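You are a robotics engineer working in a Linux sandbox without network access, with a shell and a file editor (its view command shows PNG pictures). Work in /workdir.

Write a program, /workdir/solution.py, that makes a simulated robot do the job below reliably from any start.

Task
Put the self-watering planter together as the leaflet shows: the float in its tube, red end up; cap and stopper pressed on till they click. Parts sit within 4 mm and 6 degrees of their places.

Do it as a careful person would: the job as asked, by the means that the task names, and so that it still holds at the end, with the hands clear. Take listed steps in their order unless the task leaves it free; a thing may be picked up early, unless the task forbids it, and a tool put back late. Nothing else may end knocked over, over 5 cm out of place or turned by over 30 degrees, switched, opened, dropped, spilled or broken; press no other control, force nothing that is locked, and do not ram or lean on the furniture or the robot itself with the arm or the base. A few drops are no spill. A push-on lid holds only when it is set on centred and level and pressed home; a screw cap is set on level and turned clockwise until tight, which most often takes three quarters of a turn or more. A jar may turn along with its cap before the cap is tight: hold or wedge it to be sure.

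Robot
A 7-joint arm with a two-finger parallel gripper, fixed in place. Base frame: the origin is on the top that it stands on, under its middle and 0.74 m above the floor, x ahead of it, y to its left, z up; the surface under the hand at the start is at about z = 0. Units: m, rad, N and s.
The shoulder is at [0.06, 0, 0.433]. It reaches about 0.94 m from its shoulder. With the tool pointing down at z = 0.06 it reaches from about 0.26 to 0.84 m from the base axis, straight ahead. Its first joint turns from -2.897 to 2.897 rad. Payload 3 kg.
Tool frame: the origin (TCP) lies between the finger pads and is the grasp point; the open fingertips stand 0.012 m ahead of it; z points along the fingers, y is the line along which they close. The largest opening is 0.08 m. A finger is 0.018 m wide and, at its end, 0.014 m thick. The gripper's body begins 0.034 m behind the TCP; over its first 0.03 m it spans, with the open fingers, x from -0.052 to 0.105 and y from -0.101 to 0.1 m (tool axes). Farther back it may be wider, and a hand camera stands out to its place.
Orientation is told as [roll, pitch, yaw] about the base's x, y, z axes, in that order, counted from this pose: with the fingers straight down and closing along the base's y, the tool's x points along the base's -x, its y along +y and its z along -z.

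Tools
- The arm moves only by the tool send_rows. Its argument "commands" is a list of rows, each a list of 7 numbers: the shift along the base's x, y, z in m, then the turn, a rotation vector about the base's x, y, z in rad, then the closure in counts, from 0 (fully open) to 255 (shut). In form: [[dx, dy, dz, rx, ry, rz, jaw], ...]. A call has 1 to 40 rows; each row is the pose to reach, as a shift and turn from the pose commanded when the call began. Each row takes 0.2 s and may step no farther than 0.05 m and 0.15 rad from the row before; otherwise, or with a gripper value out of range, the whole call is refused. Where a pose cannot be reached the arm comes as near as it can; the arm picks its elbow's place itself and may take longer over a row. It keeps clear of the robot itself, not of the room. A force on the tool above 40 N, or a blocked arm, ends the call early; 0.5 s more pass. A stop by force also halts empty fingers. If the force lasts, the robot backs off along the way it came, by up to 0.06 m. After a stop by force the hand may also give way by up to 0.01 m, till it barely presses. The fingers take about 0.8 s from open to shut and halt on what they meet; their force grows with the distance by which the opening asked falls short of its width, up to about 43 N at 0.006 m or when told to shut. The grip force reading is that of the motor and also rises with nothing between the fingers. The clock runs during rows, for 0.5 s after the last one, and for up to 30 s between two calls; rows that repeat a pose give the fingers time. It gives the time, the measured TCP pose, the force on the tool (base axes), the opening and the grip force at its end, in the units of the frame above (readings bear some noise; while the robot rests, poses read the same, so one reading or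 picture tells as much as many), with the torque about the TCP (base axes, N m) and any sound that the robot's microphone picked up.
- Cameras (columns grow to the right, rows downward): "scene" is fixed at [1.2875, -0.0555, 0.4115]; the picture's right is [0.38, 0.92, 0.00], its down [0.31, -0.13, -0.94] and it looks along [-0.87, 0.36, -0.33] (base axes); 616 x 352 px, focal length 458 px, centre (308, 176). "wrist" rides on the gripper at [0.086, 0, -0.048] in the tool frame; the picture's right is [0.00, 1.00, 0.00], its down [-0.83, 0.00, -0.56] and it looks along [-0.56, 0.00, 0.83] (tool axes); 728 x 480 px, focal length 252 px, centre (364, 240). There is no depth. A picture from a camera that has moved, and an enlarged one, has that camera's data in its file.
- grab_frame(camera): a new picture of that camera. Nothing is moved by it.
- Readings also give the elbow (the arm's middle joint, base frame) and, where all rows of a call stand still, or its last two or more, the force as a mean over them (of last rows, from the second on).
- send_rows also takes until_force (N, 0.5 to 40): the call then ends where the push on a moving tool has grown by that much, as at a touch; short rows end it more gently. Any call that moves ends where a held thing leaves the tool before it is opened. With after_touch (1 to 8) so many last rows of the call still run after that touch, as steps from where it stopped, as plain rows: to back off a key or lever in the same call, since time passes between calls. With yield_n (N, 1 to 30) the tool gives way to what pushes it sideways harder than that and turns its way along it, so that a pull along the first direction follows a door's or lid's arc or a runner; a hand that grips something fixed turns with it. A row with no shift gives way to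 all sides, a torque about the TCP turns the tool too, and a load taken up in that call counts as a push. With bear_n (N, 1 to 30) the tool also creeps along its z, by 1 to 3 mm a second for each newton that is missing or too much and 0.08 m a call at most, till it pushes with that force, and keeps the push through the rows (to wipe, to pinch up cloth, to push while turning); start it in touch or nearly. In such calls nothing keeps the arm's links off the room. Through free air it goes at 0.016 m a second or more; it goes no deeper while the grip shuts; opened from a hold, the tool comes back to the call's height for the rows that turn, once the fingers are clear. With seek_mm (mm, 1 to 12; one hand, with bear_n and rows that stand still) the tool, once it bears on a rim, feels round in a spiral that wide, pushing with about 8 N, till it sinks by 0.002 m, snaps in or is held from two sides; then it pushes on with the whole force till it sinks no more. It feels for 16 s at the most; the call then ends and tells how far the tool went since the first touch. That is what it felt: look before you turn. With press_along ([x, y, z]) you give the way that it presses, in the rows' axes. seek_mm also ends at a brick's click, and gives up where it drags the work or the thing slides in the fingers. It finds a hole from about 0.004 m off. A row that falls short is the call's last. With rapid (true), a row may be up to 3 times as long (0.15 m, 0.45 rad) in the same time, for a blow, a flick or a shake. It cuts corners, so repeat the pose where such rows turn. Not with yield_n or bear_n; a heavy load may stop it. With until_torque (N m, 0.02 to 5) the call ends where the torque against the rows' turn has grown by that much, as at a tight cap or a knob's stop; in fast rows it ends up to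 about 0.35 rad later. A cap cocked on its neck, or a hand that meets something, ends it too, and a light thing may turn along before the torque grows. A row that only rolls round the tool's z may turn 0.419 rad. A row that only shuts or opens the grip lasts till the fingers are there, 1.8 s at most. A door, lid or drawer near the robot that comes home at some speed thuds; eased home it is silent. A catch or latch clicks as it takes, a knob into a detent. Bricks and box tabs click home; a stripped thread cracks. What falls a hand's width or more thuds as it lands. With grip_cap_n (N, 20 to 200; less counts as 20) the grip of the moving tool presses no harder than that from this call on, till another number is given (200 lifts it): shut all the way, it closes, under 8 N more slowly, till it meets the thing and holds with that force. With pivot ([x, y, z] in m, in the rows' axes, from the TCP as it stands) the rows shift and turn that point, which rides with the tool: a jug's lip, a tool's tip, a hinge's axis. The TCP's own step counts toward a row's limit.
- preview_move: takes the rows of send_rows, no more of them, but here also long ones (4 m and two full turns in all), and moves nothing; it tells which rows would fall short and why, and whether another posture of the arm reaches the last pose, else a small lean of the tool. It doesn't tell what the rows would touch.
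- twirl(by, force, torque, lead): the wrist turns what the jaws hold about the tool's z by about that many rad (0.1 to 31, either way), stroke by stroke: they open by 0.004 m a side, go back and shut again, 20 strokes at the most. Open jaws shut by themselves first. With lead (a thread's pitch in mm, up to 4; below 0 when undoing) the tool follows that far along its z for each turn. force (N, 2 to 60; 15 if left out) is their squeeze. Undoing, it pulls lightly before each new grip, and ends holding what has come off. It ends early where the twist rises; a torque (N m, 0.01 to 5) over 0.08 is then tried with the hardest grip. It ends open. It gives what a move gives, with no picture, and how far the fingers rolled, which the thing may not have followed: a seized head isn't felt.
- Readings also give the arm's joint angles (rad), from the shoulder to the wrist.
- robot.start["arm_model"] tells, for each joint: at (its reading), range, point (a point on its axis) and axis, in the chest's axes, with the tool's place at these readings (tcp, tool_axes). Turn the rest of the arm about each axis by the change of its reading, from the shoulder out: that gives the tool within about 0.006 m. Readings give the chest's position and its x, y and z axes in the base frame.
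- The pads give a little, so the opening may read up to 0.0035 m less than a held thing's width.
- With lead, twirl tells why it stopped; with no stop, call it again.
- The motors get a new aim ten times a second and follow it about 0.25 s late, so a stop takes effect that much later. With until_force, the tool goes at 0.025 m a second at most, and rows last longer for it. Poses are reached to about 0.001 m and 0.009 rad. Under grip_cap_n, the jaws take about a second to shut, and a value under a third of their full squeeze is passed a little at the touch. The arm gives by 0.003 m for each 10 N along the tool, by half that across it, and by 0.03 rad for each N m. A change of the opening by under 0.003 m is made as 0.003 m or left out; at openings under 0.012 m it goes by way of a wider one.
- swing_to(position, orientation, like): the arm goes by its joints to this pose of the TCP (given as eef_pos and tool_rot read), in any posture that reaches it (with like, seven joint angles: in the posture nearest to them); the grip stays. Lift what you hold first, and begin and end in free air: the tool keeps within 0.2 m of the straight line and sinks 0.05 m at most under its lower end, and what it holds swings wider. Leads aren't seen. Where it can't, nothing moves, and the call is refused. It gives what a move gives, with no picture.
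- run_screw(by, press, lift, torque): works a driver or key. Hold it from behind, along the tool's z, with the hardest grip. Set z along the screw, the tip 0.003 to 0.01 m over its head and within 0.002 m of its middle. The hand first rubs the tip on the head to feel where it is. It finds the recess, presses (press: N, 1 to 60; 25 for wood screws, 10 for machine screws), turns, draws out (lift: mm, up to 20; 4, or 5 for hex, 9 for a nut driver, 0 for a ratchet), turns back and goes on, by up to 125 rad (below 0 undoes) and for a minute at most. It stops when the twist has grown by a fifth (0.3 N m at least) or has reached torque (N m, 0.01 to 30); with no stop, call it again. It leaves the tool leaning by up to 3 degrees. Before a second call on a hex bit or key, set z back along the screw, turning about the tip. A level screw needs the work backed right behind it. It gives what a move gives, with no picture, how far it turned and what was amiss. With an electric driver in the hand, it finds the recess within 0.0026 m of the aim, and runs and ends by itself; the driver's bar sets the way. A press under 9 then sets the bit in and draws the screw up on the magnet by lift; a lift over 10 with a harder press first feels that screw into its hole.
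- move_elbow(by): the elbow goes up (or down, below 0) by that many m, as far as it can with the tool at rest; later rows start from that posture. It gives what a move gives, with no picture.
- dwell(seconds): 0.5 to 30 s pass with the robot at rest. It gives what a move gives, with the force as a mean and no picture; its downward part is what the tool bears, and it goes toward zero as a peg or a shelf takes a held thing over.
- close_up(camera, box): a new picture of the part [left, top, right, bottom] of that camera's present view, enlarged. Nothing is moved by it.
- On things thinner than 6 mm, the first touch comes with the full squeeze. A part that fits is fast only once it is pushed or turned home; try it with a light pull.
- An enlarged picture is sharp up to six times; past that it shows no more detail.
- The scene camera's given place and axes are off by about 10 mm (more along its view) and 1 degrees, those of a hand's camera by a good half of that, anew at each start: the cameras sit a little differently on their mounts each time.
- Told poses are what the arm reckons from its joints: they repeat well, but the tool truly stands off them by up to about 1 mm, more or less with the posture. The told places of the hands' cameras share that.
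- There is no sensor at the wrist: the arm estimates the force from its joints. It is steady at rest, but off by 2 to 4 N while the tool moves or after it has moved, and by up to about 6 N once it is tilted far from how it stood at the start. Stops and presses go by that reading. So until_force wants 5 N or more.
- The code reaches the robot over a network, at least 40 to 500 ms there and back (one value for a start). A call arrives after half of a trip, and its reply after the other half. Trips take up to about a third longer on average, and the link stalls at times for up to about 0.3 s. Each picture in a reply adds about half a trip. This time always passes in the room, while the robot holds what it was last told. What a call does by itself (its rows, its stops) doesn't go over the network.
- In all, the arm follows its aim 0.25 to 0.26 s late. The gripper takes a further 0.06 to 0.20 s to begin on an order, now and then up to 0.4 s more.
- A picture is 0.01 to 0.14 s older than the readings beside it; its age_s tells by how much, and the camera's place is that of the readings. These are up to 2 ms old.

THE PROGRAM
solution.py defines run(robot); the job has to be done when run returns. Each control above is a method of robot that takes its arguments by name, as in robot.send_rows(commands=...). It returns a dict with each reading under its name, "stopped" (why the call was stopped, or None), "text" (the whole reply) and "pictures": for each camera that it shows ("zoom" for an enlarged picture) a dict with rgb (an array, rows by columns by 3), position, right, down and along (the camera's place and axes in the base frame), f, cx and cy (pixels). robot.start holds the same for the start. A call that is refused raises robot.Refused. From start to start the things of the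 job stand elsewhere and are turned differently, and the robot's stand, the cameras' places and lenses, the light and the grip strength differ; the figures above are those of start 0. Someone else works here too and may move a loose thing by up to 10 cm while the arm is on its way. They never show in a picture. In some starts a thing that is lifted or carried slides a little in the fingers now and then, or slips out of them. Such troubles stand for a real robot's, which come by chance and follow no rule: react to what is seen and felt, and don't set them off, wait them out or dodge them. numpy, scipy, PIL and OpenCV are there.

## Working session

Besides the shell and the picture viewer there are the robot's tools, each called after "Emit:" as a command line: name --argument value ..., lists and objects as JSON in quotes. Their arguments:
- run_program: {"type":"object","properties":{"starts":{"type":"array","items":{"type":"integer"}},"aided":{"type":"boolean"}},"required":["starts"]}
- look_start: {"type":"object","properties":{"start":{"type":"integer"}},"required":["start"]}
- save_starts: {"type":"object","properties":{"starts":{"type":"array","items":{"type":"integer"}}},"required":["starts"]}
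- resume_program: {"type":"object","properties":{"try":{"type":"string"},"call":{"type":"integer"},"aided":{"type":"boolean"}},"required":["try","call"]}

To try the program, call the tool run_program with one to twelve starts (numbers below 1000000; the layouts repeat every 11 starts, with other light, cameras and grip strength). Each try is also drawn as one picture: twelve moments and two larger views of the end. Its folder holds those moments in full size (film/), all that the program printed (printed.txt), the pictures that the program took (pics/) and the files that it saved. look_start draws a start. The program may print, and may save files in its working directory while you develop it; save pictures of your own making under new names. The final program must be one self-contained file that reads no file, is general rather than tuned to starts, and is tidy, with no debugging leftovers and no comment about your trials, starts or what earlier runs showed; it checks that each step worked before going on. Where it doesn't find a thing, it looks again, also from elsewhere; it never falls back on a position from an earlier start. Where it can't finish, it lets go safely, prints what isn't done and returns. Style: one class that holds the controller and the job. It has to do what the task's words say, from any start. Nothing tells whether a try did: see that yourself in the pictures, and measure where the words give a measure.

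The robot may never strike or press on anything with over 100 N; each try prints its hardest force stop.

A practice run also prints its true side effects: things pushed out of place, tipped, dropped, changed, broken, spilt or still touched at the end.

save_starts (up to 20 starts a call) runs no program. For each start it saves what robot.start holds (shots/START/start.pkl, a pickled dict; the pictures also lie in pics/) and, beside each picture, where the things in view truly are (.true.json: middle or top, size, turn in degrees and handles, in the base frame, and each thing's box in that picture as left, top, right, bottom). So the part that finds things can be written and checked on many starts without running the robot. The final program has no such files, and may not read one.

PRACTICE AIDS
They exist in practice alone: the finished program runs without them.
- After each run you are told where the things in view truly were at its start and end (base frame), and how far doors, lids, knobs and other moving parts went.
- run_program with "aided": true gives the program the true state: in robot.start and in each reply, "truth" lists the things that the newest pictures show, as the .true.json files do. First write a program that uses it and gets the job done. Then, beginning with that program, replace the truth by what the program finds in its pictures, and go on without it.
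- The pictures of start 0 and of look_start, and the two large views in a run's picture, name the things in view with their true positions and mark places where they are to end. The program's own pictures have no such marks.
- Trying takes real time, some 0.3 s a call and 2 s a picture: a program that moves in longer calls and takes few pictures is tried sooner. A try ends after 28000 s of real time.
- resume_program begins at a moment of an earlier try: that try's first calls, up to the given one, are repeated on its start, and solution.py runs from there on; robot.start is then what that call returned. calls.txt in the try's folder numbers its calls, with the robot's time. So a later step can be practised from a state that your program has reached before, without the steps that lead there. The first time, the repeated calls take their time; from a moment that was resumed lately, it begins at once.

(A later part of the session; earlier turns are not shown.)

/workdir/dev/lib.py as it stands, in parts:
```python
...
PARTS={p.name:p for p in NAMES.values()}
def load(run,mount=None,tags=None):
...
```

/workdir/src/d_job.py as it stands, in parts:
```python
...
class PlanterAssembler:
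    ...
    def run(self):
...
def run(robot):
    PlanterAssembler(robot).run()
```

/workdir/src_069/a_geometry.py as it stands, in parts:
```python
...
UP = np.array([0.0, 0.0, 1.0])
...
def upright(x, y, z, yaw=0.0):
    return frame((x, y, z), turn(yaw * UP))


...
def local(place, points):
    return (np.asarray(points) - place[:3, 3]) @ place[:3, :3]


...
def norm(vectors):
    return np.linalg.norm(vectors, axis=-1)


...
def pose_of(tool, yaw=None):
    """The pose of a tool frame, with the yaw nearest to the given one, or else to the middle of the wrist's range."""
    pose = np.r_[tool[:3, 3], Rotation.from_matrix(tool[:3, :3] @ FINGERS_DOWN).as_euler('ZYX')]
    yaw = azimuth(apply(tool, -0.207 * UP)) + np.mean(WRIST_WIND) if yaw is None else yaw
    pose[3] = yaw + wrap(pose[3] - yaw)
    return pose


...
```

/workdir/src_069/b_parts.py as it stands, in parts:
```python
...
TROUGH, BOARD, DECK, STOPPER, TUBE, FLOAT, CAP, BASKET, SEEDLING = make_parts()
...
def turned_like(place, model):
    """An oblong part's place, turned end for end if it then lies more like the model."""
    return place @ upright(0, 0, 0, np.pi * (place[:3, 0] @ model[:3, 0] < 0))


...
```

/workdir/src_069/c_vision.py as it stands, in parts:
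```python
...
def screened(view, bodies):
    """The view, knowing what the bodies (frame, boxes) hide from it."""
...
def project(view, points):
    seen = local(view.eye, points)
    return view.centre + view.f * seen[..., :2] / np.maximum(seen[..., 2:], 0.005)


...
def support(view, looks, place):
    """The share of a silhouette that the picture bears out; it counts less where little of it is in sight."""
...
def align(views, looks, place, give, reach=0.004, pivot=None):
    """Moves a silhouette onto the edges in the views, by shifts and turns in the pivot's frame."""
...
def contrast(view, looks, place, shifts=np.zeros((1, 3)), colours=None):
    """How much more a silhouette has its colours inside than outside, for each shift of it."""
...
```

```bash
cd /workdir; cat dev/lib.py; sed -n 1,470p src/c_vision.py
```

```text
import pickle,glob,sys,time,os,json
src=''.join(open(f).read() for f in sorted(glob.glob('/workdir/src/*.py')))
exec(compile(src,'/workdir/v/all.py','exec'),globals()); open('/workdir/v/all.py','w').write(src)
np.set_printoptions(precision=3,suppress=True,linewidth=170)
NAMES={'planter trough':TROUGH,'planter deck':DECK,'filler stopper':STOPPER,'gauge tube':TUBE,'gauge float':FLOAT,'gauge cap':CAP,'net basket':BASKET,'seedling plug':SEEDLING,'seedling board':BOARD}
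PARTS={p.name:p for p in NAMES.values()}
def load(run,mount=None,tags=None):
    L=pickle.load(open(glob.glob(f'/workdir/runs/{run}*/log.pkl')[0],'rb')); out={}; gains=None
    for e in L:
        p=e['pics'].get('zoom') or e['pics'].get('wrist')
        if p is None or 'scene' in e['pics']: continue
        if gains is None and 'gains' not in e: gains=colour_cast(p['rgb'])
        if tags and e['tag'] not in tags: continue
        if isinstance(p['rgb'],bytes): p['rgb']=cv2.imdecode(np.frombuffer(p['rgb'],'u1'),1)
        T=frame(e['pos'],Rotation.from_euler('xyz',e['rot']).as_matrix()@FINGERS_DOWN)
        v=screened(make_view(p,e.get('gains',gains),e['mount'] if mount is None else mount),[(T,finger_boxes(e['gap'])),(np.eye(4),[MOUNTING_PLATE,POLE])]); v.truth=e['truth']; v.tool=T; v.gap=e['gap']; v.e=e
        tag=e['tag']
        while tag in out: tag+="'"
        out[tag]=v
    return out
def true_places(v,part):
    return [upright(t['centre'][0],t['centre'][1],t['foot_top_z'][0],np.radians(t['yaw'])) for t in v.truth if NAMES.get(t['name']) is part]
def draw(v,items,im=None):
    im=np.ascontiguousarray(np.clip(v.rgb,0,255).astype('u1')) if im is None else im
    for part,place in items:
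        for u in project(v,outline(v,part,place).points): cv2.circle(im,tuple(np.round(u*16).astype(int).tolist()),int(10*v.grain),(255,0,255),-1,cv2.LINE_AA,4)
    return im
def fit(i,w=728,h=480):
    s=min(w/i.shape[1],h/i.shape[0]); i=cv2.resize(i,None,fx=s,fy=s,interpolation=cv2.INTER_AREA)[:h,:w]; o=np.zeros((h,w,3),'u1'); o[:i.shape[0],:i.shape[1]]=i; return o
def sheet(ims,cols,scale=1,out='/workdir/v/a.png'):
    ims=[fit(i,int(728*scale),int(480*scale)) for i in ims]
    while len(ims)%cols: ims.append(ims[0]*0)
    cv2.imwrite(out,np.vstack([np.hstack(ims[i:i+cols]) for i in range(0,len(ims),cols)])[:,:,::-1])
def raw_pics(run):
    out={}
    for f in sorted(glob.glob(f'/workdir/runs/{run}*/pics/*.png')):
        j=json.load(open(f[:-3]+'json')); j['rgb']=cv2.imread(f)[:,:,::-1].copy(); out[os.path.basename(f)[:-4]]=j
    return out


# ---------------------------------------------------------------- vision

# How much a pixel looks like a colour, from its log(red/green), log(blue/green) and brightness.
COLOURS = {
    'teal': lambda r, b, v: ramp(r, -0.04, -0.2) * ramp(b, 0.33, 0.22) * ramp(b, -0.3, -0.18),
    'clay': lambda r, b, v: (ramp(r - np.interp(-b, (0, 0.2, 0.5, 1.1), (0.035, 0.16, 0.27, 0.36)), -0.02, 0.025)
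                             * ramp(r - np.interp(v, (90, 190), (0.25, 0.05)), -0.03, 0.03) * ramp(r, 0.85, 0.7)),
    'wood': lambda r, b, v: ramp(r - b, 0.08, 0.2) * ramp(r, 0.3, 0.24) * ramp(r, -0.04, 0.02),
    'blue': lambda r, b, v: ramp(r, -0.2, -0.45) * ramp(b, 0.15, 0.3),
    'green': lambda r, b, v: ramp(r, -0.04, -0.16) * ramp(b, -0.1, -0.24),
    'red': lambda r, b, v: ramp(r, 0.5, 0.9),
    'pink': lambda r, b, v: ramp(r + b, 0.08, 0.25),
    'black': lambda r, b, v: ramp(v, 85, 45) * ramp(abs(r - b), 0.45, 0.2) * ramp(abs(r), 0.3, 0.15),
    'rubber': lambda r, b, v: ramp(v, 110, 70),
    'soil': lambda r, b, v: ramp(r + 0.35 * b, 0.09, 0.17) * ramp(r + b, -0.32, -0.16) * ramp(v, 115, 75),
    'neutral': lambda r, b, v: ramp(abs(r + 0.01), 0.06, 0.025) * ramp(abs(b - 0.025), 0.07, 0.035) * ramp(v, 60, 85),
    'smoke': lambda r, b, v: ramp(b - r, -0.2, 0.0) * ramp(b - r, 0.35, 0.22) * ramp(v, 45, 70),
}
HAZE = np.array([119, 132, 137])


def colour_cast(rgb):
    """The gains that make the nearly grey pixels of a picture grey."""
    pixels = rgb[::4, ::4].reshape(-1, 3) + 1.0
    grey = pixels[(np.ptp(pixels, axis=1) < 0.22 * pixels.max(1)) & (pixels.min(1) > 70)]
    return 1 / np.median(grey / grey.mean(1, keepdims=True), axis=0)


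def make_view(picture, gains, mount):
    """A picture with its camera; told is the camera's given frame, eye the corrected one."""
    axes = np.stack([picture['right'], picture['down'], picture['along']], 1)
    told = frame(picture['position'], Rotation.from_matrix(axes).as_matrix())
    exposure = np.clip(165 / np.percentile(picture['rgb'][::4, ::4].mean(-1), 85), 1, 2)
    height, width = picture['rgb'].shape[:2]
    return SimpleNamespace(rgb=(picture['rgb'] * gains * exposure).astype(np.float32), told=told, eye=told @ mount,
                           f=picture['f'], centre=np.array([picture['cx'], picture['cy']]) - 0.5, maps={},
                           grain=np.sqrt(max(1.0, picture['f'] / 252)), depth=np.full((height // 4, width // 4), 9.0))


def screened(view, bodies):
    """The view, knowing what the bodies (frame, boxes) hide from it."""
    rows, columns = view.depth.shape
    directions = rays(view, np.stack(np.meshgrid(np.arange(columns), np.arange(rows)), -1) * 4 + 1.5)
    depth = np.full(view.depth.shape, 9.0)
    for place, boxes in bodies:
        start, along = local(place, view.eye[:3, 3]), directions @ place[:3, :3] + 1e-9
        for middle, half in boxes:
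            a, b = (middle - half - start) / along, (middle + half - start) / along
            enter, leave = np.minimum(a, b).max(-1), np.maximum(a, b).min(-1)
            depth = np.minimum(depth, np.where((enter < leave) & (enter > 0), enter, 9.0))
    return SimpleNamespace(**{**vars(view), 'depth': np.minimum(view.depth, cv2.erode(depth, np.ones((3, 3))))})


def rays(view, pixels):
    slope = (pixels - view.centre) / view.f
    return np.concatenate([slope, np.ones_like(slope[..., :1])], -1) @ view.eye[:3, :3].T


def project(view, points):
    seen = local(view.eye, points)
    return view.centre + view.f * seen[..., :2] / np.maximum(seen[..., 2:], 0.005)


def in_sight(view, points):
    pixels, depth = project(view, points), local(view.eye, points)[..., 2]
    limit = np.array(view.rgb.shape[1::-1])
    cell = (np.clip(pixels, 0, limit - 1) // 4).astype(int)
    inside = ((pixels > 5) & (pixels < limit - 6)).all(-1)
    return inside & (depth > 0.02) & (depth < view.depth[cell[..., 1], cell[..., 0]])


def sample(image, pixels):
    flat = pixels.reshape(-1, 2).astype(np.float32)
    padded = np.resize(flat, (len(flat) // 1024 + 1, 1024, 2))
    values = cv2.remap(image, padded, None, cv2.INTER_LINEAR, borderMode=cv2.BORDER_REPLICATE)
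    return values.reshape(-1, *image.shape[2:])[:len(flat)].reshape(*pixels.shape[:-1], *image.shape[2:])


def likeness(view, colour):
    if not view.maps:
        smooth = view.maps['smooth'] = cv2.GaussianBlur(view.rgb, (0, 0), 0.6 * view.grain)
        log = np.log(smooth + 6)
        view.maps['tones'] = log[..., 0] - log[..., 1], log[..., 2] - log[..., 1], smooth.mean(-1)
    if colour not in view.maps:
        view.maps[colour] = COLOURS[colour](*view.maps['tones']).astype(np.float32)
    return view.maps[colour]


def veiled(inside, outside):
    """How much colours look like their neighbours seen through the clear tube."""
    seen, expected = (step - 0.7 * step.mean(-1, keepdims=True) for step in (inside - outside, 0.55 * (HAZE - outside)))
    return np.maximum(2 * (seen * expected).sum(-1) / (norm(seen) ** 2 + norm(expected) ** 2 + 10), 0)


def blinded(view, colours, things):
    """The view, blind to these colours where they belong to the things, given as (looks, place)."""
    for looks, place in things:
        for solid, colour in looks.solids:
            if colour in colours:
                hull = cv2.convexHull(project(view, apply(place, solid)).round().astype(np.int32))
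                cv2.polylines(cv2.fillConvexPoly(likeness(view, colour), hull, 0), [hull], True, 0, 3)
    return view


def polygon_sides(polygon):
    """Length and outward normal of each side."""
    sides = np.roll(polygon, -1, 0) - polygon
    lengths = norm(sides) + 1e-9
    normals = sides[:, ::-1] * [1, -1] / lengths[:, None]
    return lengths, normals * np.sign(((polygon - polygon.mean(0)) * normals).sum())


def within(polygon, pixels):
    return ((pixels[:, None] - polygon) * polygon_sides(polygon)[1]).sum(-1).max(1) < 0.5


def outline(view, looks, place, count=140):
    """A silhouette as far as it is in sight: its points, their outward normals in the picture and their colours."""
    loops = []
    for solid, colour in looks.solids:
        points = apply(place, solid)
        hull = cv2.convexHull(project(view, points).astype(np.float32), returnPoints=False)[:, 0]
        loops.append((points[hull], colour, None))
    covers = [project(view, loop[0]) for loop in loops]
    for rims in looks.holes:
        for rim, other in (rims, rims[::-1]):
            loops.append((apply(place, rim), looks.colour, project(view, apply(place, other))))
    spacing = sum(polygon_sides(cover)[0].sum() for cover in covers) / count
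    out = []
    for index, (loop, colour, opening) in enumerate(loops):
        lengths, normals = polygon_sides(project(view, loop))
        ends = np.cumsum(lengths)
        along = np.arange(spacing / 2, ends[-1], spacing)
        side = np.searchsorted(ends, along)
        share = ((ends[side] - along) / lengths[side])[:, None]
        points, normals = loop[side] * share + np.roll(loop, -1, 0)[side] * (1 - share), normals[side]
        pixels, keep = project(view, points), np.ones(len(side), bool)
        for other, cover in enumerate(covers):
            if other != (index if opening is None else 0) and loops[other][1] not in ('clear', 'glass'):
                keep &= ~within(cover, pixels)
        if opening is not None:
            keep, normals = keep & within(opening, pixels), -normals
        if looks.sunk and index == 0:
            keep &= ((project(view, points + 0.007 * UP) - pixels) * normals).sum(1) > 0
        out.append((points[keep], normals[keep], np.full(keep.sum(), colour)))
    points, normals, colours = (np.concatenate(column) for column in zip(*out))
    seen = in_sight(view, points)
    return SimpleNamespace(points=points[seen], normals=normals[seen], colours=colours[seen],
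                           share=seen.sum() / max(len(seen), 1))


def find_edges(view, line, reach):
    """How far (pixels) the picture's edge lies from each point of an outline, up to reach (m); nan where none shows."""
    pitch = view.grain / 2
    steps = int(max(reach * view.f / np.median(local(view.eye, line.points)[:, 2]) / pitch, 3)) + 6
    offsets = np.arange(-steps, steps + 1) * pitch
    pixels = project(view, line.points)[:, None] + offsets[:, None] * line.normals[:, None]
    sideways = 3 * pitch * line.normals[:, None, ::-1] * [1, -1]
    profile = sum(sample(view.rgb, pixels + k * sideways) for k in (-1, 0, 1)) / 3
    slope = norm(profile[:, 8:-4] - profile[:, 4:-8])
    change = np.ones_like(slope)
    for colour in set(line.colours) & COLOURS.keys():
        like = sample(likeness(view, colour), pixels[line.colours == colour])
        change[line.colours == colour] = (like[:, :-12] + like[:, 2:-10] - like[:, 12:] - like[:, 10:-2]) / 2
    glass = line.colours == 'glass'
    change[glass] = veiled(profile[glass, :-12], profile[glass, 12:]) - 0.2
    offsets = offsets[6:-6]
    peak = np.zeros(slope.shape, bool)
    peak[:, 1:-1] = (slope[:, 1:-1] >= slope[:, :-2]) & (slope[:, 1:-1] > slope[:, 2:])
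    merit = (peak & (change > 0.3) & (slope > 7)) * change * np.sqrt(slope) * (1 - 0.5 * abs(offsets) / offsets[-1])
    rows, best = np.arange(len(slope)), np.clip(merit.argmax(1), 1, len(offsets) - 2)
    before, at, after = (slope[rows, best + k] for k in (-1, 0, 1))
    fine = 0.5 * (before - after) / np.minimum(before - 2 * at + after, -1e-6)
    return np.where(merit.max(1) > 0, offsets[best] + pitch * fine, np.nan)


def support(view, looks, place):
    """The share of a silhouette that the picture bears out; it counts less where little of it is in sight."""
    line = outline(view, looks, place)
    own = line.colours != 'clear'
    if own.sum() < 12:
        return 0.0
    slack = max(view.grain, 0.001 * view.f / local(view.eye, place[:3, 3])[2])
    return np.mean(abs(find_edges(view, line, 0.0012)[own]) < slack) * min(1, line.share / 0.6)


def edge_terms(view, looks, place, reach):
    """Misfits of an outline, the points they belong to, and how a shift of each point changes its misfit."""
    line = outline(view, looks, place)
    if len(line.points) < 10:
        return np.zeros(0), np.zeros((0, 3)), np.zeros((0, 3))
    misfit = find_edges(view, line, reach)
    found = np.isfinite(misfit)
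    seen, normals = local(view.eye, line.points[found]), line.normals[found]
    gradient = np.c_[normals, -(normals * seen[:, :2]).sum(1) / seen[:, 2]] * view.f / seen[:, 2:]
    return misfit[found] / view.grain, line.points[found], gradient @ view.eye[:3, :3].T / view.grain


def motion_terms(points, gradient, pivot):
    gradient = gradient @ pivot[:3, :3]
    return np.c_[gradient, np.cross(local(pivot, points), gradient)]


def nudged(place, pivot, step):
    return pivot @ frame(step[:3], turn(step[3:])) @ np.linalg.inv(pivot) @ place


def robust_step(terms, misfit, give, moved, scale):
    """One reweighted least-squares step; give is how far each unknown is expected to stray from where it began."""
    terms, step = terms * give, np.zeros(len(give))
    for _ in range(5):
        weighted = terms.T / (1 + ((misfit - terms @ step) / scale) ** 2)
        step = np.linalg.solve(weighted @ terms + np.eye(len(give)), weighted @ misfit - moved / (give + 1e-12))
    return step * give


def align(views, looks, place, give, reach=0.004, pivot=None):
    """Moves a silhouette onto the edges in the views, by shifts and turns in the pivot's frame."""
    pivot = upright(*apply(place, looks.middle)) if pivot is None else pivot
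    if looks.name != 'seedling':
        return pulled(views, looks, place, give, reach, pivot)
    fits = (pulled(views, looks, place @ upright(0, 0, 0, flip), give, reach, pivot) for flip in (0, np.pi))
    return max(fits, key=lambda fit: sum(support(view, looks, fit) for view in views))


def pulled(views, looks, place, give, reach, pivot):
    give, moved = np.array(give, float), np.zeros(6)
    for share in (1, 0.7, 0.4, 0.2, 0.1):
        terms = [edge_terms(view, looks, place, reach * share) for view in views]
        misfit, points, gradient = map(np.concatenate, zip(*terms))
        if len(misfit) > 10:
            step = robust_step(motion_terms(points, gradient, pivot), misfit, give, moved,
                               max(0.4, np.median(abs(misfit))))
            place, moved = nudged(place, pivot, step), moved + step
    return place


def contrast(view, looks, place, shifts=np.zeros((1, 3)), colours=None):
    """How much more a silhouette has its colours inside than outside, for each shift of it."""
    line = outline(view, looks, place, 60)
    margin = 0.8 * search_step(looks) * line.normals @ view.eye[:3, :2].T
    total, seen = np.zeros(len(shifts)), np.zeros(len(shifts))
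    for colour in set(line.colours) & (colours or COLOURS.keys()):
        like, own = likeness(view, colour), line.colours == colour
        points = shifts[:, None] + line.points[own]
        step = sample(like, project(view, points - margin[own])) - sample(like, project(view, points + margin[own]))
        visible = in_sight(view, points)
        total, seen = total + (step * visible).sum(1), seen + visible.sum(1)
    return total / np.maximum(seen, max(12, 0.6 * (line.colours == looks.colour).sum() / max(line.share, 0.01)))


def search_step(looks):
    return np.clip(np.sort(looks.size)[1] / 10, 0.002, 0.008)


def colour_scores(view, looks, rest, grid):
    """How well a part that lies so suits the picture's colours at each point of a grid."""
    inner = (0.8 * looks.solids[0][0] + 0.2 * looks.core)[::len(looks.solids[0][0]) // 12 + 1]
    filled = sample(likeness(view, looks.colour), project(view, grid[:, None] + apply(rest, inner))).mean(1)
    cells, scores = np.argsort(-filled)[:min((filled > 0.4).sum(), 5000)], np.zeros(len(grid))
    tiles = np.unique(grid[cells] // max(0.08, looks.size[0]), axis=0, return_inverse=True)[1].ravel()
    for tile in np.unique(tiles):
        group = cells[tiles == tile]
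        middle = grid[group].mean(0)
        scores[group] = contrast(view, looks, frame(middle) @ rest, grid[group] - middle, {looks.colour})
    return scores


def glass_scores(view, looks, rest, grid):
    turns = Rotation.from_matrix([rest[:3, :3]] * len(grid))
    return glass_fill([view], looks, grid + apply(rest, looks.core), turns) - 0.2


def matches(view, looks, rests, near, radius):
    """The few places whose silhouettes suit the picture best; rests are the ways to lie at x = y = 0."""
    score, step = (glass_scores, 0.004) if looks.colour == 'glass' else (colour_scores, search_step(looks))
    line = np.arange(-radius, radius + step, step)
    grid = np.stack(np.meshgrid(near[0] + line, near[1] + line, [0.0]), -1).reshape(-1, 3)
    grid = grid[(abs(project(view, grid + rests[0][2, 3] * UP) - view.centre) < 1.3 * view.centre).all(1)]
    scores, best = np.array([score(view, looks, rest, grid) for rest in rests if len(grid)]), []
    while len(best) < 5 and scores.max(initial=0) > 0.25:
        index, cell = np.unravel_index(scores.argmax(), scores.shape)
        best.append(frame(grid[cell]) @ rests[index])
        for row, rest in zip(scores, rests):
            row[norm(grid + apply(rest, looks.core) - apply(best[-1], looks.core)) < 6 * step] = 0
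    return best


def settled(view, looks, place, level):
    """A place moved along the line of sight till its origin is at that level."""
    ray = apply(place, looks.core) - view.eye[:3, 3]
    return frame(ray * (level - place[2, 3]) / ray[2]) @ place


def coloured_share(views, colour, points):
    """How many of the points have a colour; those out of sight count little, and as undecided."""
    seen = np.concatenate([sample(likeness(view, colour), project(view, points))[in_sight(view, points)]
                           for view in views])
    return (seen.sum() + 0.6) / (len(seen) + 1)


def right_way(views, looks, place):
    """The place, turned end for end or upside down where the part's holes or its mouth tell so."""
    if looks.holes:
        turned = place @ upright(0, 0, 0, np.pi)
        spots = (apply(option, ring(0.005, 0.0025, GAUGE_HOLE, count=8)) for option in (place, turned))
        before, after = (coloured_share(views, looks.colour, points) for points in spots)
        return turned if after < before - 0.25 else place
    if looks is CAP:
        flipped = place @ frame(2 * looks.middle, turn([0, np.pi, 0]))
        facing, averted = sorted((place, flipped), key=lambda option: local(option, views[-1].eye[:3, 3])[2])
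        return facing if support(views[-1], CAP_MOUTH, facing) > 0.5 else averted
    return place


def detect(view, looks, rests, near, radius, ground=lambda point: 0.0):
    """(support, place) of whatever resembles a part, the best first; ground gives the level under a point."""
    found = []
    for place in matches(view, looks, [frame(ground(near) * UP) @ rest for rest in rests], near, radius):
        place = settled(view, looks, place, place[2, 3] + ground(place[:3, 3]) - ground(near))
        if looks.symmetry and looks.size[0] < 1.2 * looks.size[1]:
            place = max((place @ upright(0, 0, 0, spin) for spin in np.arange(12) * np.pi / 12),
                        key=lambda spun: contrast(view, looks, spun)[0])
        give = (0.01, 0.01, 0.008 * (looks.size[0] > 0.1), 0, 0, 0.2 if looks.symmetry or tilt(place) > 0.5 else 0)
        place = align([view], looks, place, give, max(0.004, 0.04 * looks.size[0]))
        if looks.holes:
            place = align([view], looks, right_way([view], looks, place), give)
        found.append((support(view, looks, place), place))
    return sorted(found, key=lambda entry: -entry[0])


def fill(views, looks, middles, turns):
    """How well a part fills its colours in the views, for many places of its first solid's middle and many turns."""
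    total, core = 0, looks.core
    for index, (solid, colour) in enumerate(looks.solids):
        if colour in COLOURS:
            skin = solid[::len(solid) // 24 | 1] - solid.mean(0)
            outward = skin / np.maximum(np.ptp(solid, axis=0), 0.01)
            outward *= search_step(looks) / norm(outward)[:, None]
            points = np.vstack([0.5 * skin, skin - 0.7 * outward, skin + 1.5 * outward]) + solid.mean(0) - core
            points = middles[:, None] + points @ turns.as_matrix().transpose(0, 2, 1)
            weights = np.repeat([0.4, 1, -0.7], len(skin)) / len(skin) * (0.4 if index else 1)
            for view in views:
                like = sample(likeness(view, colour), project(view, points))
                total += np.where(in_sight(view, points), like, 0.4) @ weights
    return total


def glass_fill(views, looks, middles, turns):
    """The same for the clear tube: by the veil inside its outline, and by its opaque collar."""
    axes, total = turns.apply(UP), 0
    radius, length = looks.size[1:] / 2
    angles = np.r_[np.tile([1.57, -1.57], 8), -0.6, 0, 0.6, 2.54, 3.14, 3.74][:, None]
    stations = np.r_[np.repeat([-0.85, -0.65, -0.45, -0.2, 0.3, 0.48, 0.66, 0.85], 2), 1, 1, 1, -1, -1, -1][:, None]
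    for view in views:
        sight = unit(middles - view.eye[:3, 3])
        side = unit(np.cross(axes, sight))
        along, front = np.cross(sight, side), np.cross(axes, side)
        outward = np.cos(angles) * along[:, None] + np.sin(angles) * side[:, None]
        radial = unit(outward - (outward * axes[:, None]).sum(-1, keepdims=True) * axes[:, None])
        rim = middles[:, None] + length * stations * axes[:, None] + radius * radial
        inside, outside = (sample(likeness(view, 'smooth'), project(view, rim + step * outward))
                           for step in (-0.003, 0.002))
        total += np.where(in_sight(view, rim), veiled(inside, outside), 0.25).mean(1)
        band = np.cos(angles[-6:-3] * 1.7) * front[:, None] + np.sin(angles[-6:-3] * 1.7) * side[:, None]
        for level, reach, weight in ((0.004, 0.015, 0.3), (-0.004, radius, -0.1), (0.012, radius, -0.1)):
            points = (middles + level * axes)[:, None] + reach * band
            total += weight * sample(likeness(view, 'neutral'), project(view, points)).mean(1)
    return total


def snug(views, looks, hints):
    """The place in which a part best fills its colours, at any level and attitude near the hints' lines of sight."""
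    rng, eye, starts = np.random.default_rng(0), views[0].eye[:3, 3], np.resize(hints, (12000, 4, 4))
    sights = starts[:, :3, :3] @ looks.core + starts[:, :3, 3] - eye
    middles = eye + sights * (rng.uniform(0.003, 0.12, (len(starts), 1)) - eye[2]) / sights[:, 2:]
    turns = Rotation.from_matrix(starts[:, :3, :3])
    for kept in np.geomspace(600, 50, 14).astype(int):
        count = len(middles)
        sizes = 10 ** rng.uniform(-1.5, 0, (2, count, 1)) * (np.arange(count) > kept)[:, None]
        middles = middles + sizes[0] * rng.normal(0, 4 * search_step(looks), (count, 3))
        turns = Rotation.from_rotvec(sizes[1] * rng.normal(0, 0.4 if looks.holes else 2, (count, 3))) * turns
        scores = (glass_fill if looks.colour == 'glass' else fill)(views, looks, middles, turns)
        best = np.resize(np.argsort(-scores)[:kept], 2500)
        middles, turns = middles[best], turns[best]
    return frame(middles[0], turns[0].as_matrix()) @ frame(-looks.core)


def locate(views, looks, hints, ground):
    """(support, place) of a find that is fitted to several views: resting as a hint has it, or else freely.

    A place counts less where the part is upside down or hasn't the ground right under it, and one view counts half.
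    """
    points, core = np.vstack([solid for solid, _ in looks.solids]), frame(looks.core)

    def evidence(place):
        sunk = ramp(apply(place, points)[:, 2].min(), -0.005, -0.015)
        return sum(support(view, looks, place) for view in views) / max(len(views), 2) - 0.3 * sunk

    def quality(place):
        aloft = abs(apply(place, points)[:, 2].min() - ground(apply(place, looks.core)))
        doubt = 0.15 * ramp(aloft, 0.002, 0.007) + max(0, -place[2, 2]) * (0.2 if looks.middle[2] > 0.03 else 0.03)
        return evidence(place) - doubt

    fits = [align(views, looks, place, (0.005, 0.005, 0, 0, 0, 0.1 * (looks.symmetry or tilt(place) > 0.5)), 0.006)
            for place in hints]
    rated, free = [(quality(place), place) for place in fits], snug(views, looks, hints)
    for flip in (0,) if looks.holes else (0, np.pi):
        start = free @ core @ frame(axes=turn([0, flip, 0])) @ np.linalg.inv(core)
        place = align(views, looks, start, (0.004, 0.004, 0.004, 0.1, 0.1, 0.1), 1.5 * search_step(looks))
        rated.append((quality(place) - 0.06, place))
    place = max(rated, key=lambda entry: entry[0])[1]
    return evidence(place), right_way(views, looks, place)


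def pad_terms(view, reach):
    """The misfits of the open pads' tips and outer edges, and how a motion of the camera changes them."""
    bare = SimpleNamespace(**{**vars(view), 'depth': view.depth + 9})
    misfit, points, gradient = edge_terms(bare, OPEN_PADS, view.tool, reach)
    crisp = (abs(local(view.tool, points)) > PAD_CORNER - [-1, 1e-5, 1e-5]).any(1)
    return misfit[crisp], -motion_terms(points, gradient, view.eye)[crisp]


def calibrate(sightings, mount):
    """Fits the camera's mount to the open fingers and to things, and their places too; sightings: (thing, views)."""
    give = np.concatenate([[0.005] * 3, [0.01] * 3] + [
        [0.01, 0.01, 0.0001, 0, 0, 0.05 if thing.part.symmetry else 0] for thing, _ in sightings])
    moved = np.zeros(len(give))
    for reach in (0.012, 0.008, 0.005, 0.003, 0.002, 0.001, 0.001):
        terms, misfits = [], []
        for index, (thing, views) in enumerate(sightings, 1):
            for view in views:
                view.eye = view.told @ mount
                misfit, points, gradient = edge_terms(view, thing.part, thing.place, reach)
                rows = np.zeros((len(misfit), len(give)))
                rows[:, :6] = -motion_terms(points, gradient, view.eye)
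                rows[:, 6 * index:6 * index + 6] = motion_terms(points, gradient, thing.place)
                terms.append(rows)
                misfits.append(misfit)
        for misfit, rows in (pad_terms(view, reach) for view in sightings[0][1]):
            terms.append(np.pad(rows, ((0, 0), (0, len(give) - 6))))
            misfits.append(misfit)
        misfit = np.concatenate(misfits)
        step = robust_step(np.vstack(terms), misfit, give, moved, max(0.5, 1.5 * np.median(abs(misfit))))
        moved += step
        mount = mount @ frame(step[:3], turn(step[3:6]))
        for (thing, _), own in zip(sightings, step[6:].reshape(-1, 6)):
            thing.place = nudged(thing.place, thing.place, own)
    return mount


def raised_points(first, second):
    """Points of textured things that stand above the table, from two views side by side."""
    greys = [np.clip(view.rgb.mean(-1), 0, 255).astype(np.uint8) for view in (first, second)]
    clear = [cv2.resize((view.depth > 8).astype(np.uint8), greys[0].shape[::-1]) for view in (first, second)]
    sift = cv2.SIFT_create(contrastThreshold=0.015, edgeThreshold=15)
    (spots_a, marks_a), (spots_b, marks_b) = map(sift.detectAndCompute, greys, clear)
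    if min(len(spots_a), len(spots_b)) < 2 or norm(second.eye[:3, 3] - first.eye[:3, 3]) < 0.03:
        return np.zeros((0, 3))
    pairs = [a for a, b in cv2.BFMatcher().knnMatch(marks_a, marks_b, k=2) if a.distance < 0.75 * b.distance]
    ray_a = rays(first, np.reshape([spots_a[pair.queryIdx].pt for pair in pairs], (-1, 2)))
    ray_b = rays(second, np.reshape([spots_b[pair.trainIdx].pt for pair in pairs], (-1, 2)))
    base, across = second.eye[:3, 3] - first.eye[:3, 3], np.cross(ray_a, ray_b)
    depth = (np.cross(base, ray_b) * across).sum(1) / (norm(across) ** 2 + 1e-12)
    miss = abs(across @ base) / (norm(across) + 1e-12)
    points = first.eye[:3, 3] + depth[:, None] * ray_a
    points = points[(depth > 0.1) & (depth < 0.7) & (miss < 0.006 * depth) & (points[:, 2] > 0.02)]
    return points[cKDTree(points).query_ball_point(points, 0.03, return_length=True) > 3]
```

```bash
cd /workdir/dev; cat > t82.py <<'E'
from lib import *
import re
E=[]
for d in sorted(glob.glob('/workdir/runs/07[03]*')):
    tr=open(d+'/trace.txt').read(); run=os.path.basename(d)
    calls=re.findall(r"inspect #(\d+) .*seedling",tr)[-2:]
    if len(calls)<2: continue
    V=load(run,tags=['c'+c for c in calls]); s=run[-3:]
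    for v in V.values():
        P=v.e['places']; trough,deck=P[0][1],P[1][1]
        seed=min((P[9][1],P[10][1]),key=lambda p:norm(project(v,p[:3,3]+0.07*UP)-v.centre))
        T=v.truth; t=[t for t in T if t['name']=='planter trough'][0]; TP=turned_like(upright(*t['centre'][:2],0,np.radians(t['yaw'])),trough)
        ts=min((t for t in T if t['name']=='seedling plug'),key=lambda t:norm(np.array(t['centre'][:2])-seed[:2,3]))
        x=0.056*np.sign(local(trough,seed[:3,3])[0]); true=(local(TP,ts['centre'])[:2]-[x,0])*1e3
        fit=align([v],SEEDLING.seated,seed,(0.002,0.002,0.0005,0,0,0.1),0.003)
        covers=[(p,PARTS[n].bounds) for n,p in P if n not in('trough','deck','board')]
        u=screened(v,covers)
        tf=align([u],TROUGH,trough,(0.003,0.003,0,0,0,0.02)); df=align([u],DECK.seated,deck,(0.003,0.003,0,0,0,0.02))
        e=[(local(q,fit[:3,3])[:2]-[x,0])*1e3-true for q in (trough,deck,tf,df)]
        E.append(e); s+=' | true%s %s sup %.2f %.2f'%(true.round(1),np.round(e[2],1),support(u,TROUGH,tf),support(u,DECK.seated,df))
    print(s)
E=np.array(E); print(E.mean(0),E.std(0),abs(E).max(0),sep='\n')
E
python3 t82.py
```

```text
242 | true[ 2. -2.] [0.7 0.7] sup 0.63 0.34 | true[ 0.9 -2.1] [-0.   0.4] sup 0.79 0.50
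243 | true[ 1. -1.] [-1.  -0.4] sup 0.90 0.50 | true[ 3.  -0.1] [-0.1  0.5] sup 0.87 0.48
244 | true[ 2.1 -1. ] [-0.4  0.8] sup 0.65 0.35 | true[ 1.  -0.9] [0.1 1. ] sup 0.78 0.50
245 | true[0.3 2.1] [ 0. -0.] sup 0.79 0.30 | true[-1.1 -0. ] [0.4 0.7] sup 0.83 0.47
246 | true[-0.9  0.5] [-0.3  2.3] sup 0.68 0.23 | true[ 0.9 -0.5] [-0.7  1.5] sup 0.64 0.40
247 | true[-2.  -0.8] [ 0.3 -0.2] sup 0.57 0.33 | true[-1.1 -1. ] [-0.6  0.7] sup 0.84 0.48
248 | true[ 1.3 -0.1] [-1.3  0.3] sup 0.82 0.39 | true[2.4 1.9] [0.2 0.9] sup 0.75 0.35
249 | true[ 1.5 -0.1] [0.  0.8] sup 0.73 0.31 | true[-0.3 -0.7] [0.4 0.9] sup 0.60 0.28
250 | true[ 1.7 -0.1] [-0.2  0.4] sup 0.78 0.46 | true[ 2.8 -0. ] [0.1 0.4] sup 0.89 0.49
251 | true[0.8 2.1] [-0.  -0.8] sup 0.60 0.34 | true[ 1.3 -1.4] [-0.2  0.6] sup 0.80 0.51
253 | true[1. 0.] [0.8 0.9] sup 0.71 0.35 | true[ 1.  -0.1] [0.3 0.3] sup 0.90 0.51
254 | true[0. 1.] [-0.  -0.9] sup 0.70 0.48 | true[-0. -1.] [ 0.  -0.1] sup 0.68 0.44
255 | true[ 0.1 -1.1] [-0.9  1.6] sup 0.63 0.27 | true[-0.  -0.9] [-0.2  1. ] sup 0.84 0.35
256 | true[ 2.1 -0.1] [0.1 1.4] sup 0.61 0.33 | true[-0.1  0.9] [0.2 1.5] sup 0.80 0.47
257 | true[ 3.4 -3.4] [-0.6  0.6] sup 0.58 0.36 | true[ 0.9 -0.5] [-0.2 -0.1] sup 0.77 0.50
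258 | true[1.1 0. ] [-0.5  0.2] sup 0.52 0.35 | true[ 1.9 -0.2] [-0.3  0.8] sup 0.74 0.48
259 | true[2.1 0.1] [-0.2  1.1] sup 0.94 0.46 | true[1.9 0.7] [0.  0.4] sup 0.78 0.44
260 | true[ 0.7 -1.3] [0.7 1.3] sup 0.81 0.41 | true[ 0.2 -2.6] [-0.1  1.8] sup 0.85 0.40
261 | true[-0.1 -1.4] [0.2 1.1] sup 0.75 0.40 | true[ 1.4 -0.4] [0.6 1.2] sup 0.86 0.49
262 | true[1.7 1. ] [-1.2  0.4] sup 0.60 0.35 | true[-0.4  0.9] [ 0.8 -0.6] sup 0.68 0.44
263 | true[ 0.4 -2.1] [ 0.6 -0.1] sup 0.62 0.36 | true[0.8 0.2] [-0.   0.6] sup 0.72 0.52
[[ 0.008  0.967]
 [-1.118  0.567]
 [-0.056  0.618]
 [-0.465  0.746]]
[[0.809 0.885]
 [1.221 0.863]
 [0.503 0.671]
 [0.786 0.835]]
[[2.247 2.605]
 [4.229 2.112]
 [1.259 2.308]
 [1.887 2.158]]
```

```bash
cd /workdir/dev; cat > t83.py <<'E'
from lib import *
import re
E=[]
for d in sorted(glob.glob('/workdir/runs/07[03]*')):
    tr=open(d+'/trace.txt').read(); run=os.path.basename(d)
    calls=re.findall(r"inspect #(\d+) .*seedling",tr)[:-2]
    if len(calls)<2: continue
    V=load(run,tags=['c'+c for c in calls]); s=run[-3:]
    for v in V.values():
        P=v.e['places']; trough,deck=P[0][1],P[1][1]
        seed=min((P[9][1],P[10][1]),key=lambda p:norm(p[:3,3]-v.tool[:3,3]))
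        T=v.truth; t=[t for t in T if t['name']=='planter trough'][0]; TP=turned_like(upright(*t['centre'][:2],0,np.radians(t['yaw'])),trough)
        ts=min((t for t in T if t['name']=='seedling plug'),key=lambda t:norm(np.array(t['centre'][:2])-seed[:2,3]))
        x=0.056*np.sign(local(trough,seed[:3,3])[0]); true=(local(TP,ts['centre'])[:2]-[x,0])*1e3
        looks=SEEDLING.seated
        start = max((seed @ upright(0, 0, 0, spin) for spin in np.arange(12)*np.pi/12), key=lambda spun: contrast(v, looks, spun)[0])
        fit=align([v],looks,start,(0.002,0.002,0.0005,0,0,0.1),0.003)
        covers=[(p,PARTS[n].bounds) for n,p in P if n not in('trough','deck','board')]
        u=screened(v,covers)
        tf=align([u],TROUGH,trough,(0.002,0.002,0,0,0,0.01)); df=align([u],DECK.seated,deck,(0.003,0.003,0,0,0,0.02))
        e=[(local(q,fit[:3,3])[:2]-[x,0])*1e3-true for q in (trough,deck,tf,df)]
        E.append(e); s+=' | lean %.1f true%s %s sup %.2f'%(pose_of(v.tool)[4],true.round(1),np.round(e[2],1),support(u,TROUGH,tf))
    print(s)
E=np.array(E); print(E.mean(0),E.std(0),abs(E).max(0),sep='\n')
E
python3 t83.py
```

```text
242 | lean 0.0 true[ 2. -2.] [0.8 1.9] sup 0.56 | lean 0.7 true[ 0.9 -2.1] [-0.1  1.4] sup 0.73
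243 | lean 0.0 true[ 1. -1.] [-0.6 -1.8] sup 0.69 | lean -0.0 true[ 3.  -0.1] [-1.4 -1.3] sup 0.72
244 | lean 0.0 true[ 2.1 -1. ] [-0.3 -0.5] sup 0.86 | lean 0.7 true[ 1.  -0.9] [-0.6  1.8] sup 0.65
245 | lean 0.0 true[0.3 2.1] [-0.5  1.4] sup 0.55 | lean 0.7 true[-1.1 -0. ] [-0.2  1.5] sup 0.63
246 | lean 0.7 true[-0.1 -0.7] [1.5 1.5] sup 0.53 | lean 0.0 true[-1.1 -0.5] [-0.2  2.7] sup 0.50 | lean 0.0 true[-0.9  0.5] [-0.1  0.6] sup 0.84 | lean 0.0 true[-0.9  0.5] [ 0.1 -0.8] sup 0.65 | lean 0.7 true[ 0.9 -0.5] [-0.9  1.2] sup 0.57
247 | lean 0.0 true[-2.  -0.8] [ 0.2 -1.2] sup 0.77 | lean 0.6 true[-1.1 -1. ] [-1.3  1.7] sup 0.65
248 | lean 0.0 true[ 1.1 -0.1] [-0.6 -0. ] sup 0.65 | lean 1.0 true[2.4 1.9] [ 0.  -0.5] sup 0.48
249 | lean 0.7 true[2.2 1.1] [-0.2 -0.1] sup 0.67 | lean 0.0 true[ 1.5 -0.1] [0.4 1.6] sup 0.73 | lean 0.8 true[-0.3 -0.7] [-0.7 -0.1] sup 0.51
250 | lean 0.0 true[ 1.7 -0.1] [-0.5 -0.5] sup 0.57 | lean 0.7 true[ 2.8 -0. ] [-0.8  0.3] sup 0.65
251 | lean 0.0 true[0.8 2.1] [-0.2 -1. ] sup 0.61 | lean 0.7 true[ 1.3 -1.4] [-1.1  2. ] sup 0.65
253 | lean 0.0 true[1. 0.] [1.5 1.4] sup 0.57 | lean 0.7 true[ 1.  -0.1] [0.2 0.9] sup 0.68
254 | lean 0.0 true[0. 1.] [ 0.2 -1.5] sup 0.68 | lean 0.0 true[-0. -1.] [-1.1 -0.9] sup 0.92
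255 | lean -0.0 true[ 0.1 -1.1] [-0.7  2. ] sup 0.43 | lean 0.7 true[-0.  -0.9] [-0.3  0.2] sup 0.56
256 | lean -0.0 true[ 2.1 -0.1] [1.  1.8] sup 0.58 | lean 0.6 true[-0.1  0.9] [-0.5  1.2] sup 0.67
257 | lean 0.0 true[ 2.7 -2.2] [ 0.  -0.7] sup 0.56 | lean 0.0 true[ 3.4 -3.4] [-0.3 -0.2] sup 0.56 | lean 0.7 true[ 0.9 -0.5] [-0.7 -0. ] sup 0.68
258 | lean -0.0 true[1.1 0. ] [ 0.6 -0.9] sup 0.52 | lean 0.7 true[ 1.9 -0.2] [-0.1  1.3] sup 0.65
259 | lean 0.0 true[2.1 0.1] [-0.7 -0.5] sup 0.69 | lean 0.6 true[1.9 0.7] [-1.  -1.1] sup 0.49
260 | lean 0.7 true[ 0.7 -1.3] [-1.5  0.5] sup 0.54 | lean 0.0 true[ 0.7 -1.3] [0.6 1. ] sup 0.74 | lean 0.8 true[ 0.2 -2.6] [-0.8  0.8] sup 0.42
261 | lean 0.0 true[-0.1 -1.4] [-1.5 -1.3] sup 0.51 | lean 0.7 true[ 1.4 -0.4] [ 0.1 -1.2] sup 0.55
262 | lean 0.7 true[ 1.4 -1. ] [-2.4 -0.3] sup 0.56 | lean 0.0 true[1.7 1. ] [2.  0.6] sup 0.51 | lean 0.8 true[-0.4  0.9] [ 0.2 -0.4] sup 0.50
263 | lean 0.0 true[ 0.4 -2.1] [-0.3 -1.8] sup 0.56 | lean 0.7 true[0.8 0.2] [-0.1  1.2] sup 0.55
[[-0.032  1.179]
 [-1.022  0.602]
 [-0.258  0.287]
 [-0.791  0.562]]
[[0.869 1.116]
 [1.03  0.955]
 [0.801 1.184]
 [0.992 0.956]]
[[2.252 3.509]
 [2.928 2.732]
 [2.377 2.744]
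 [2.818 2.468]]
```

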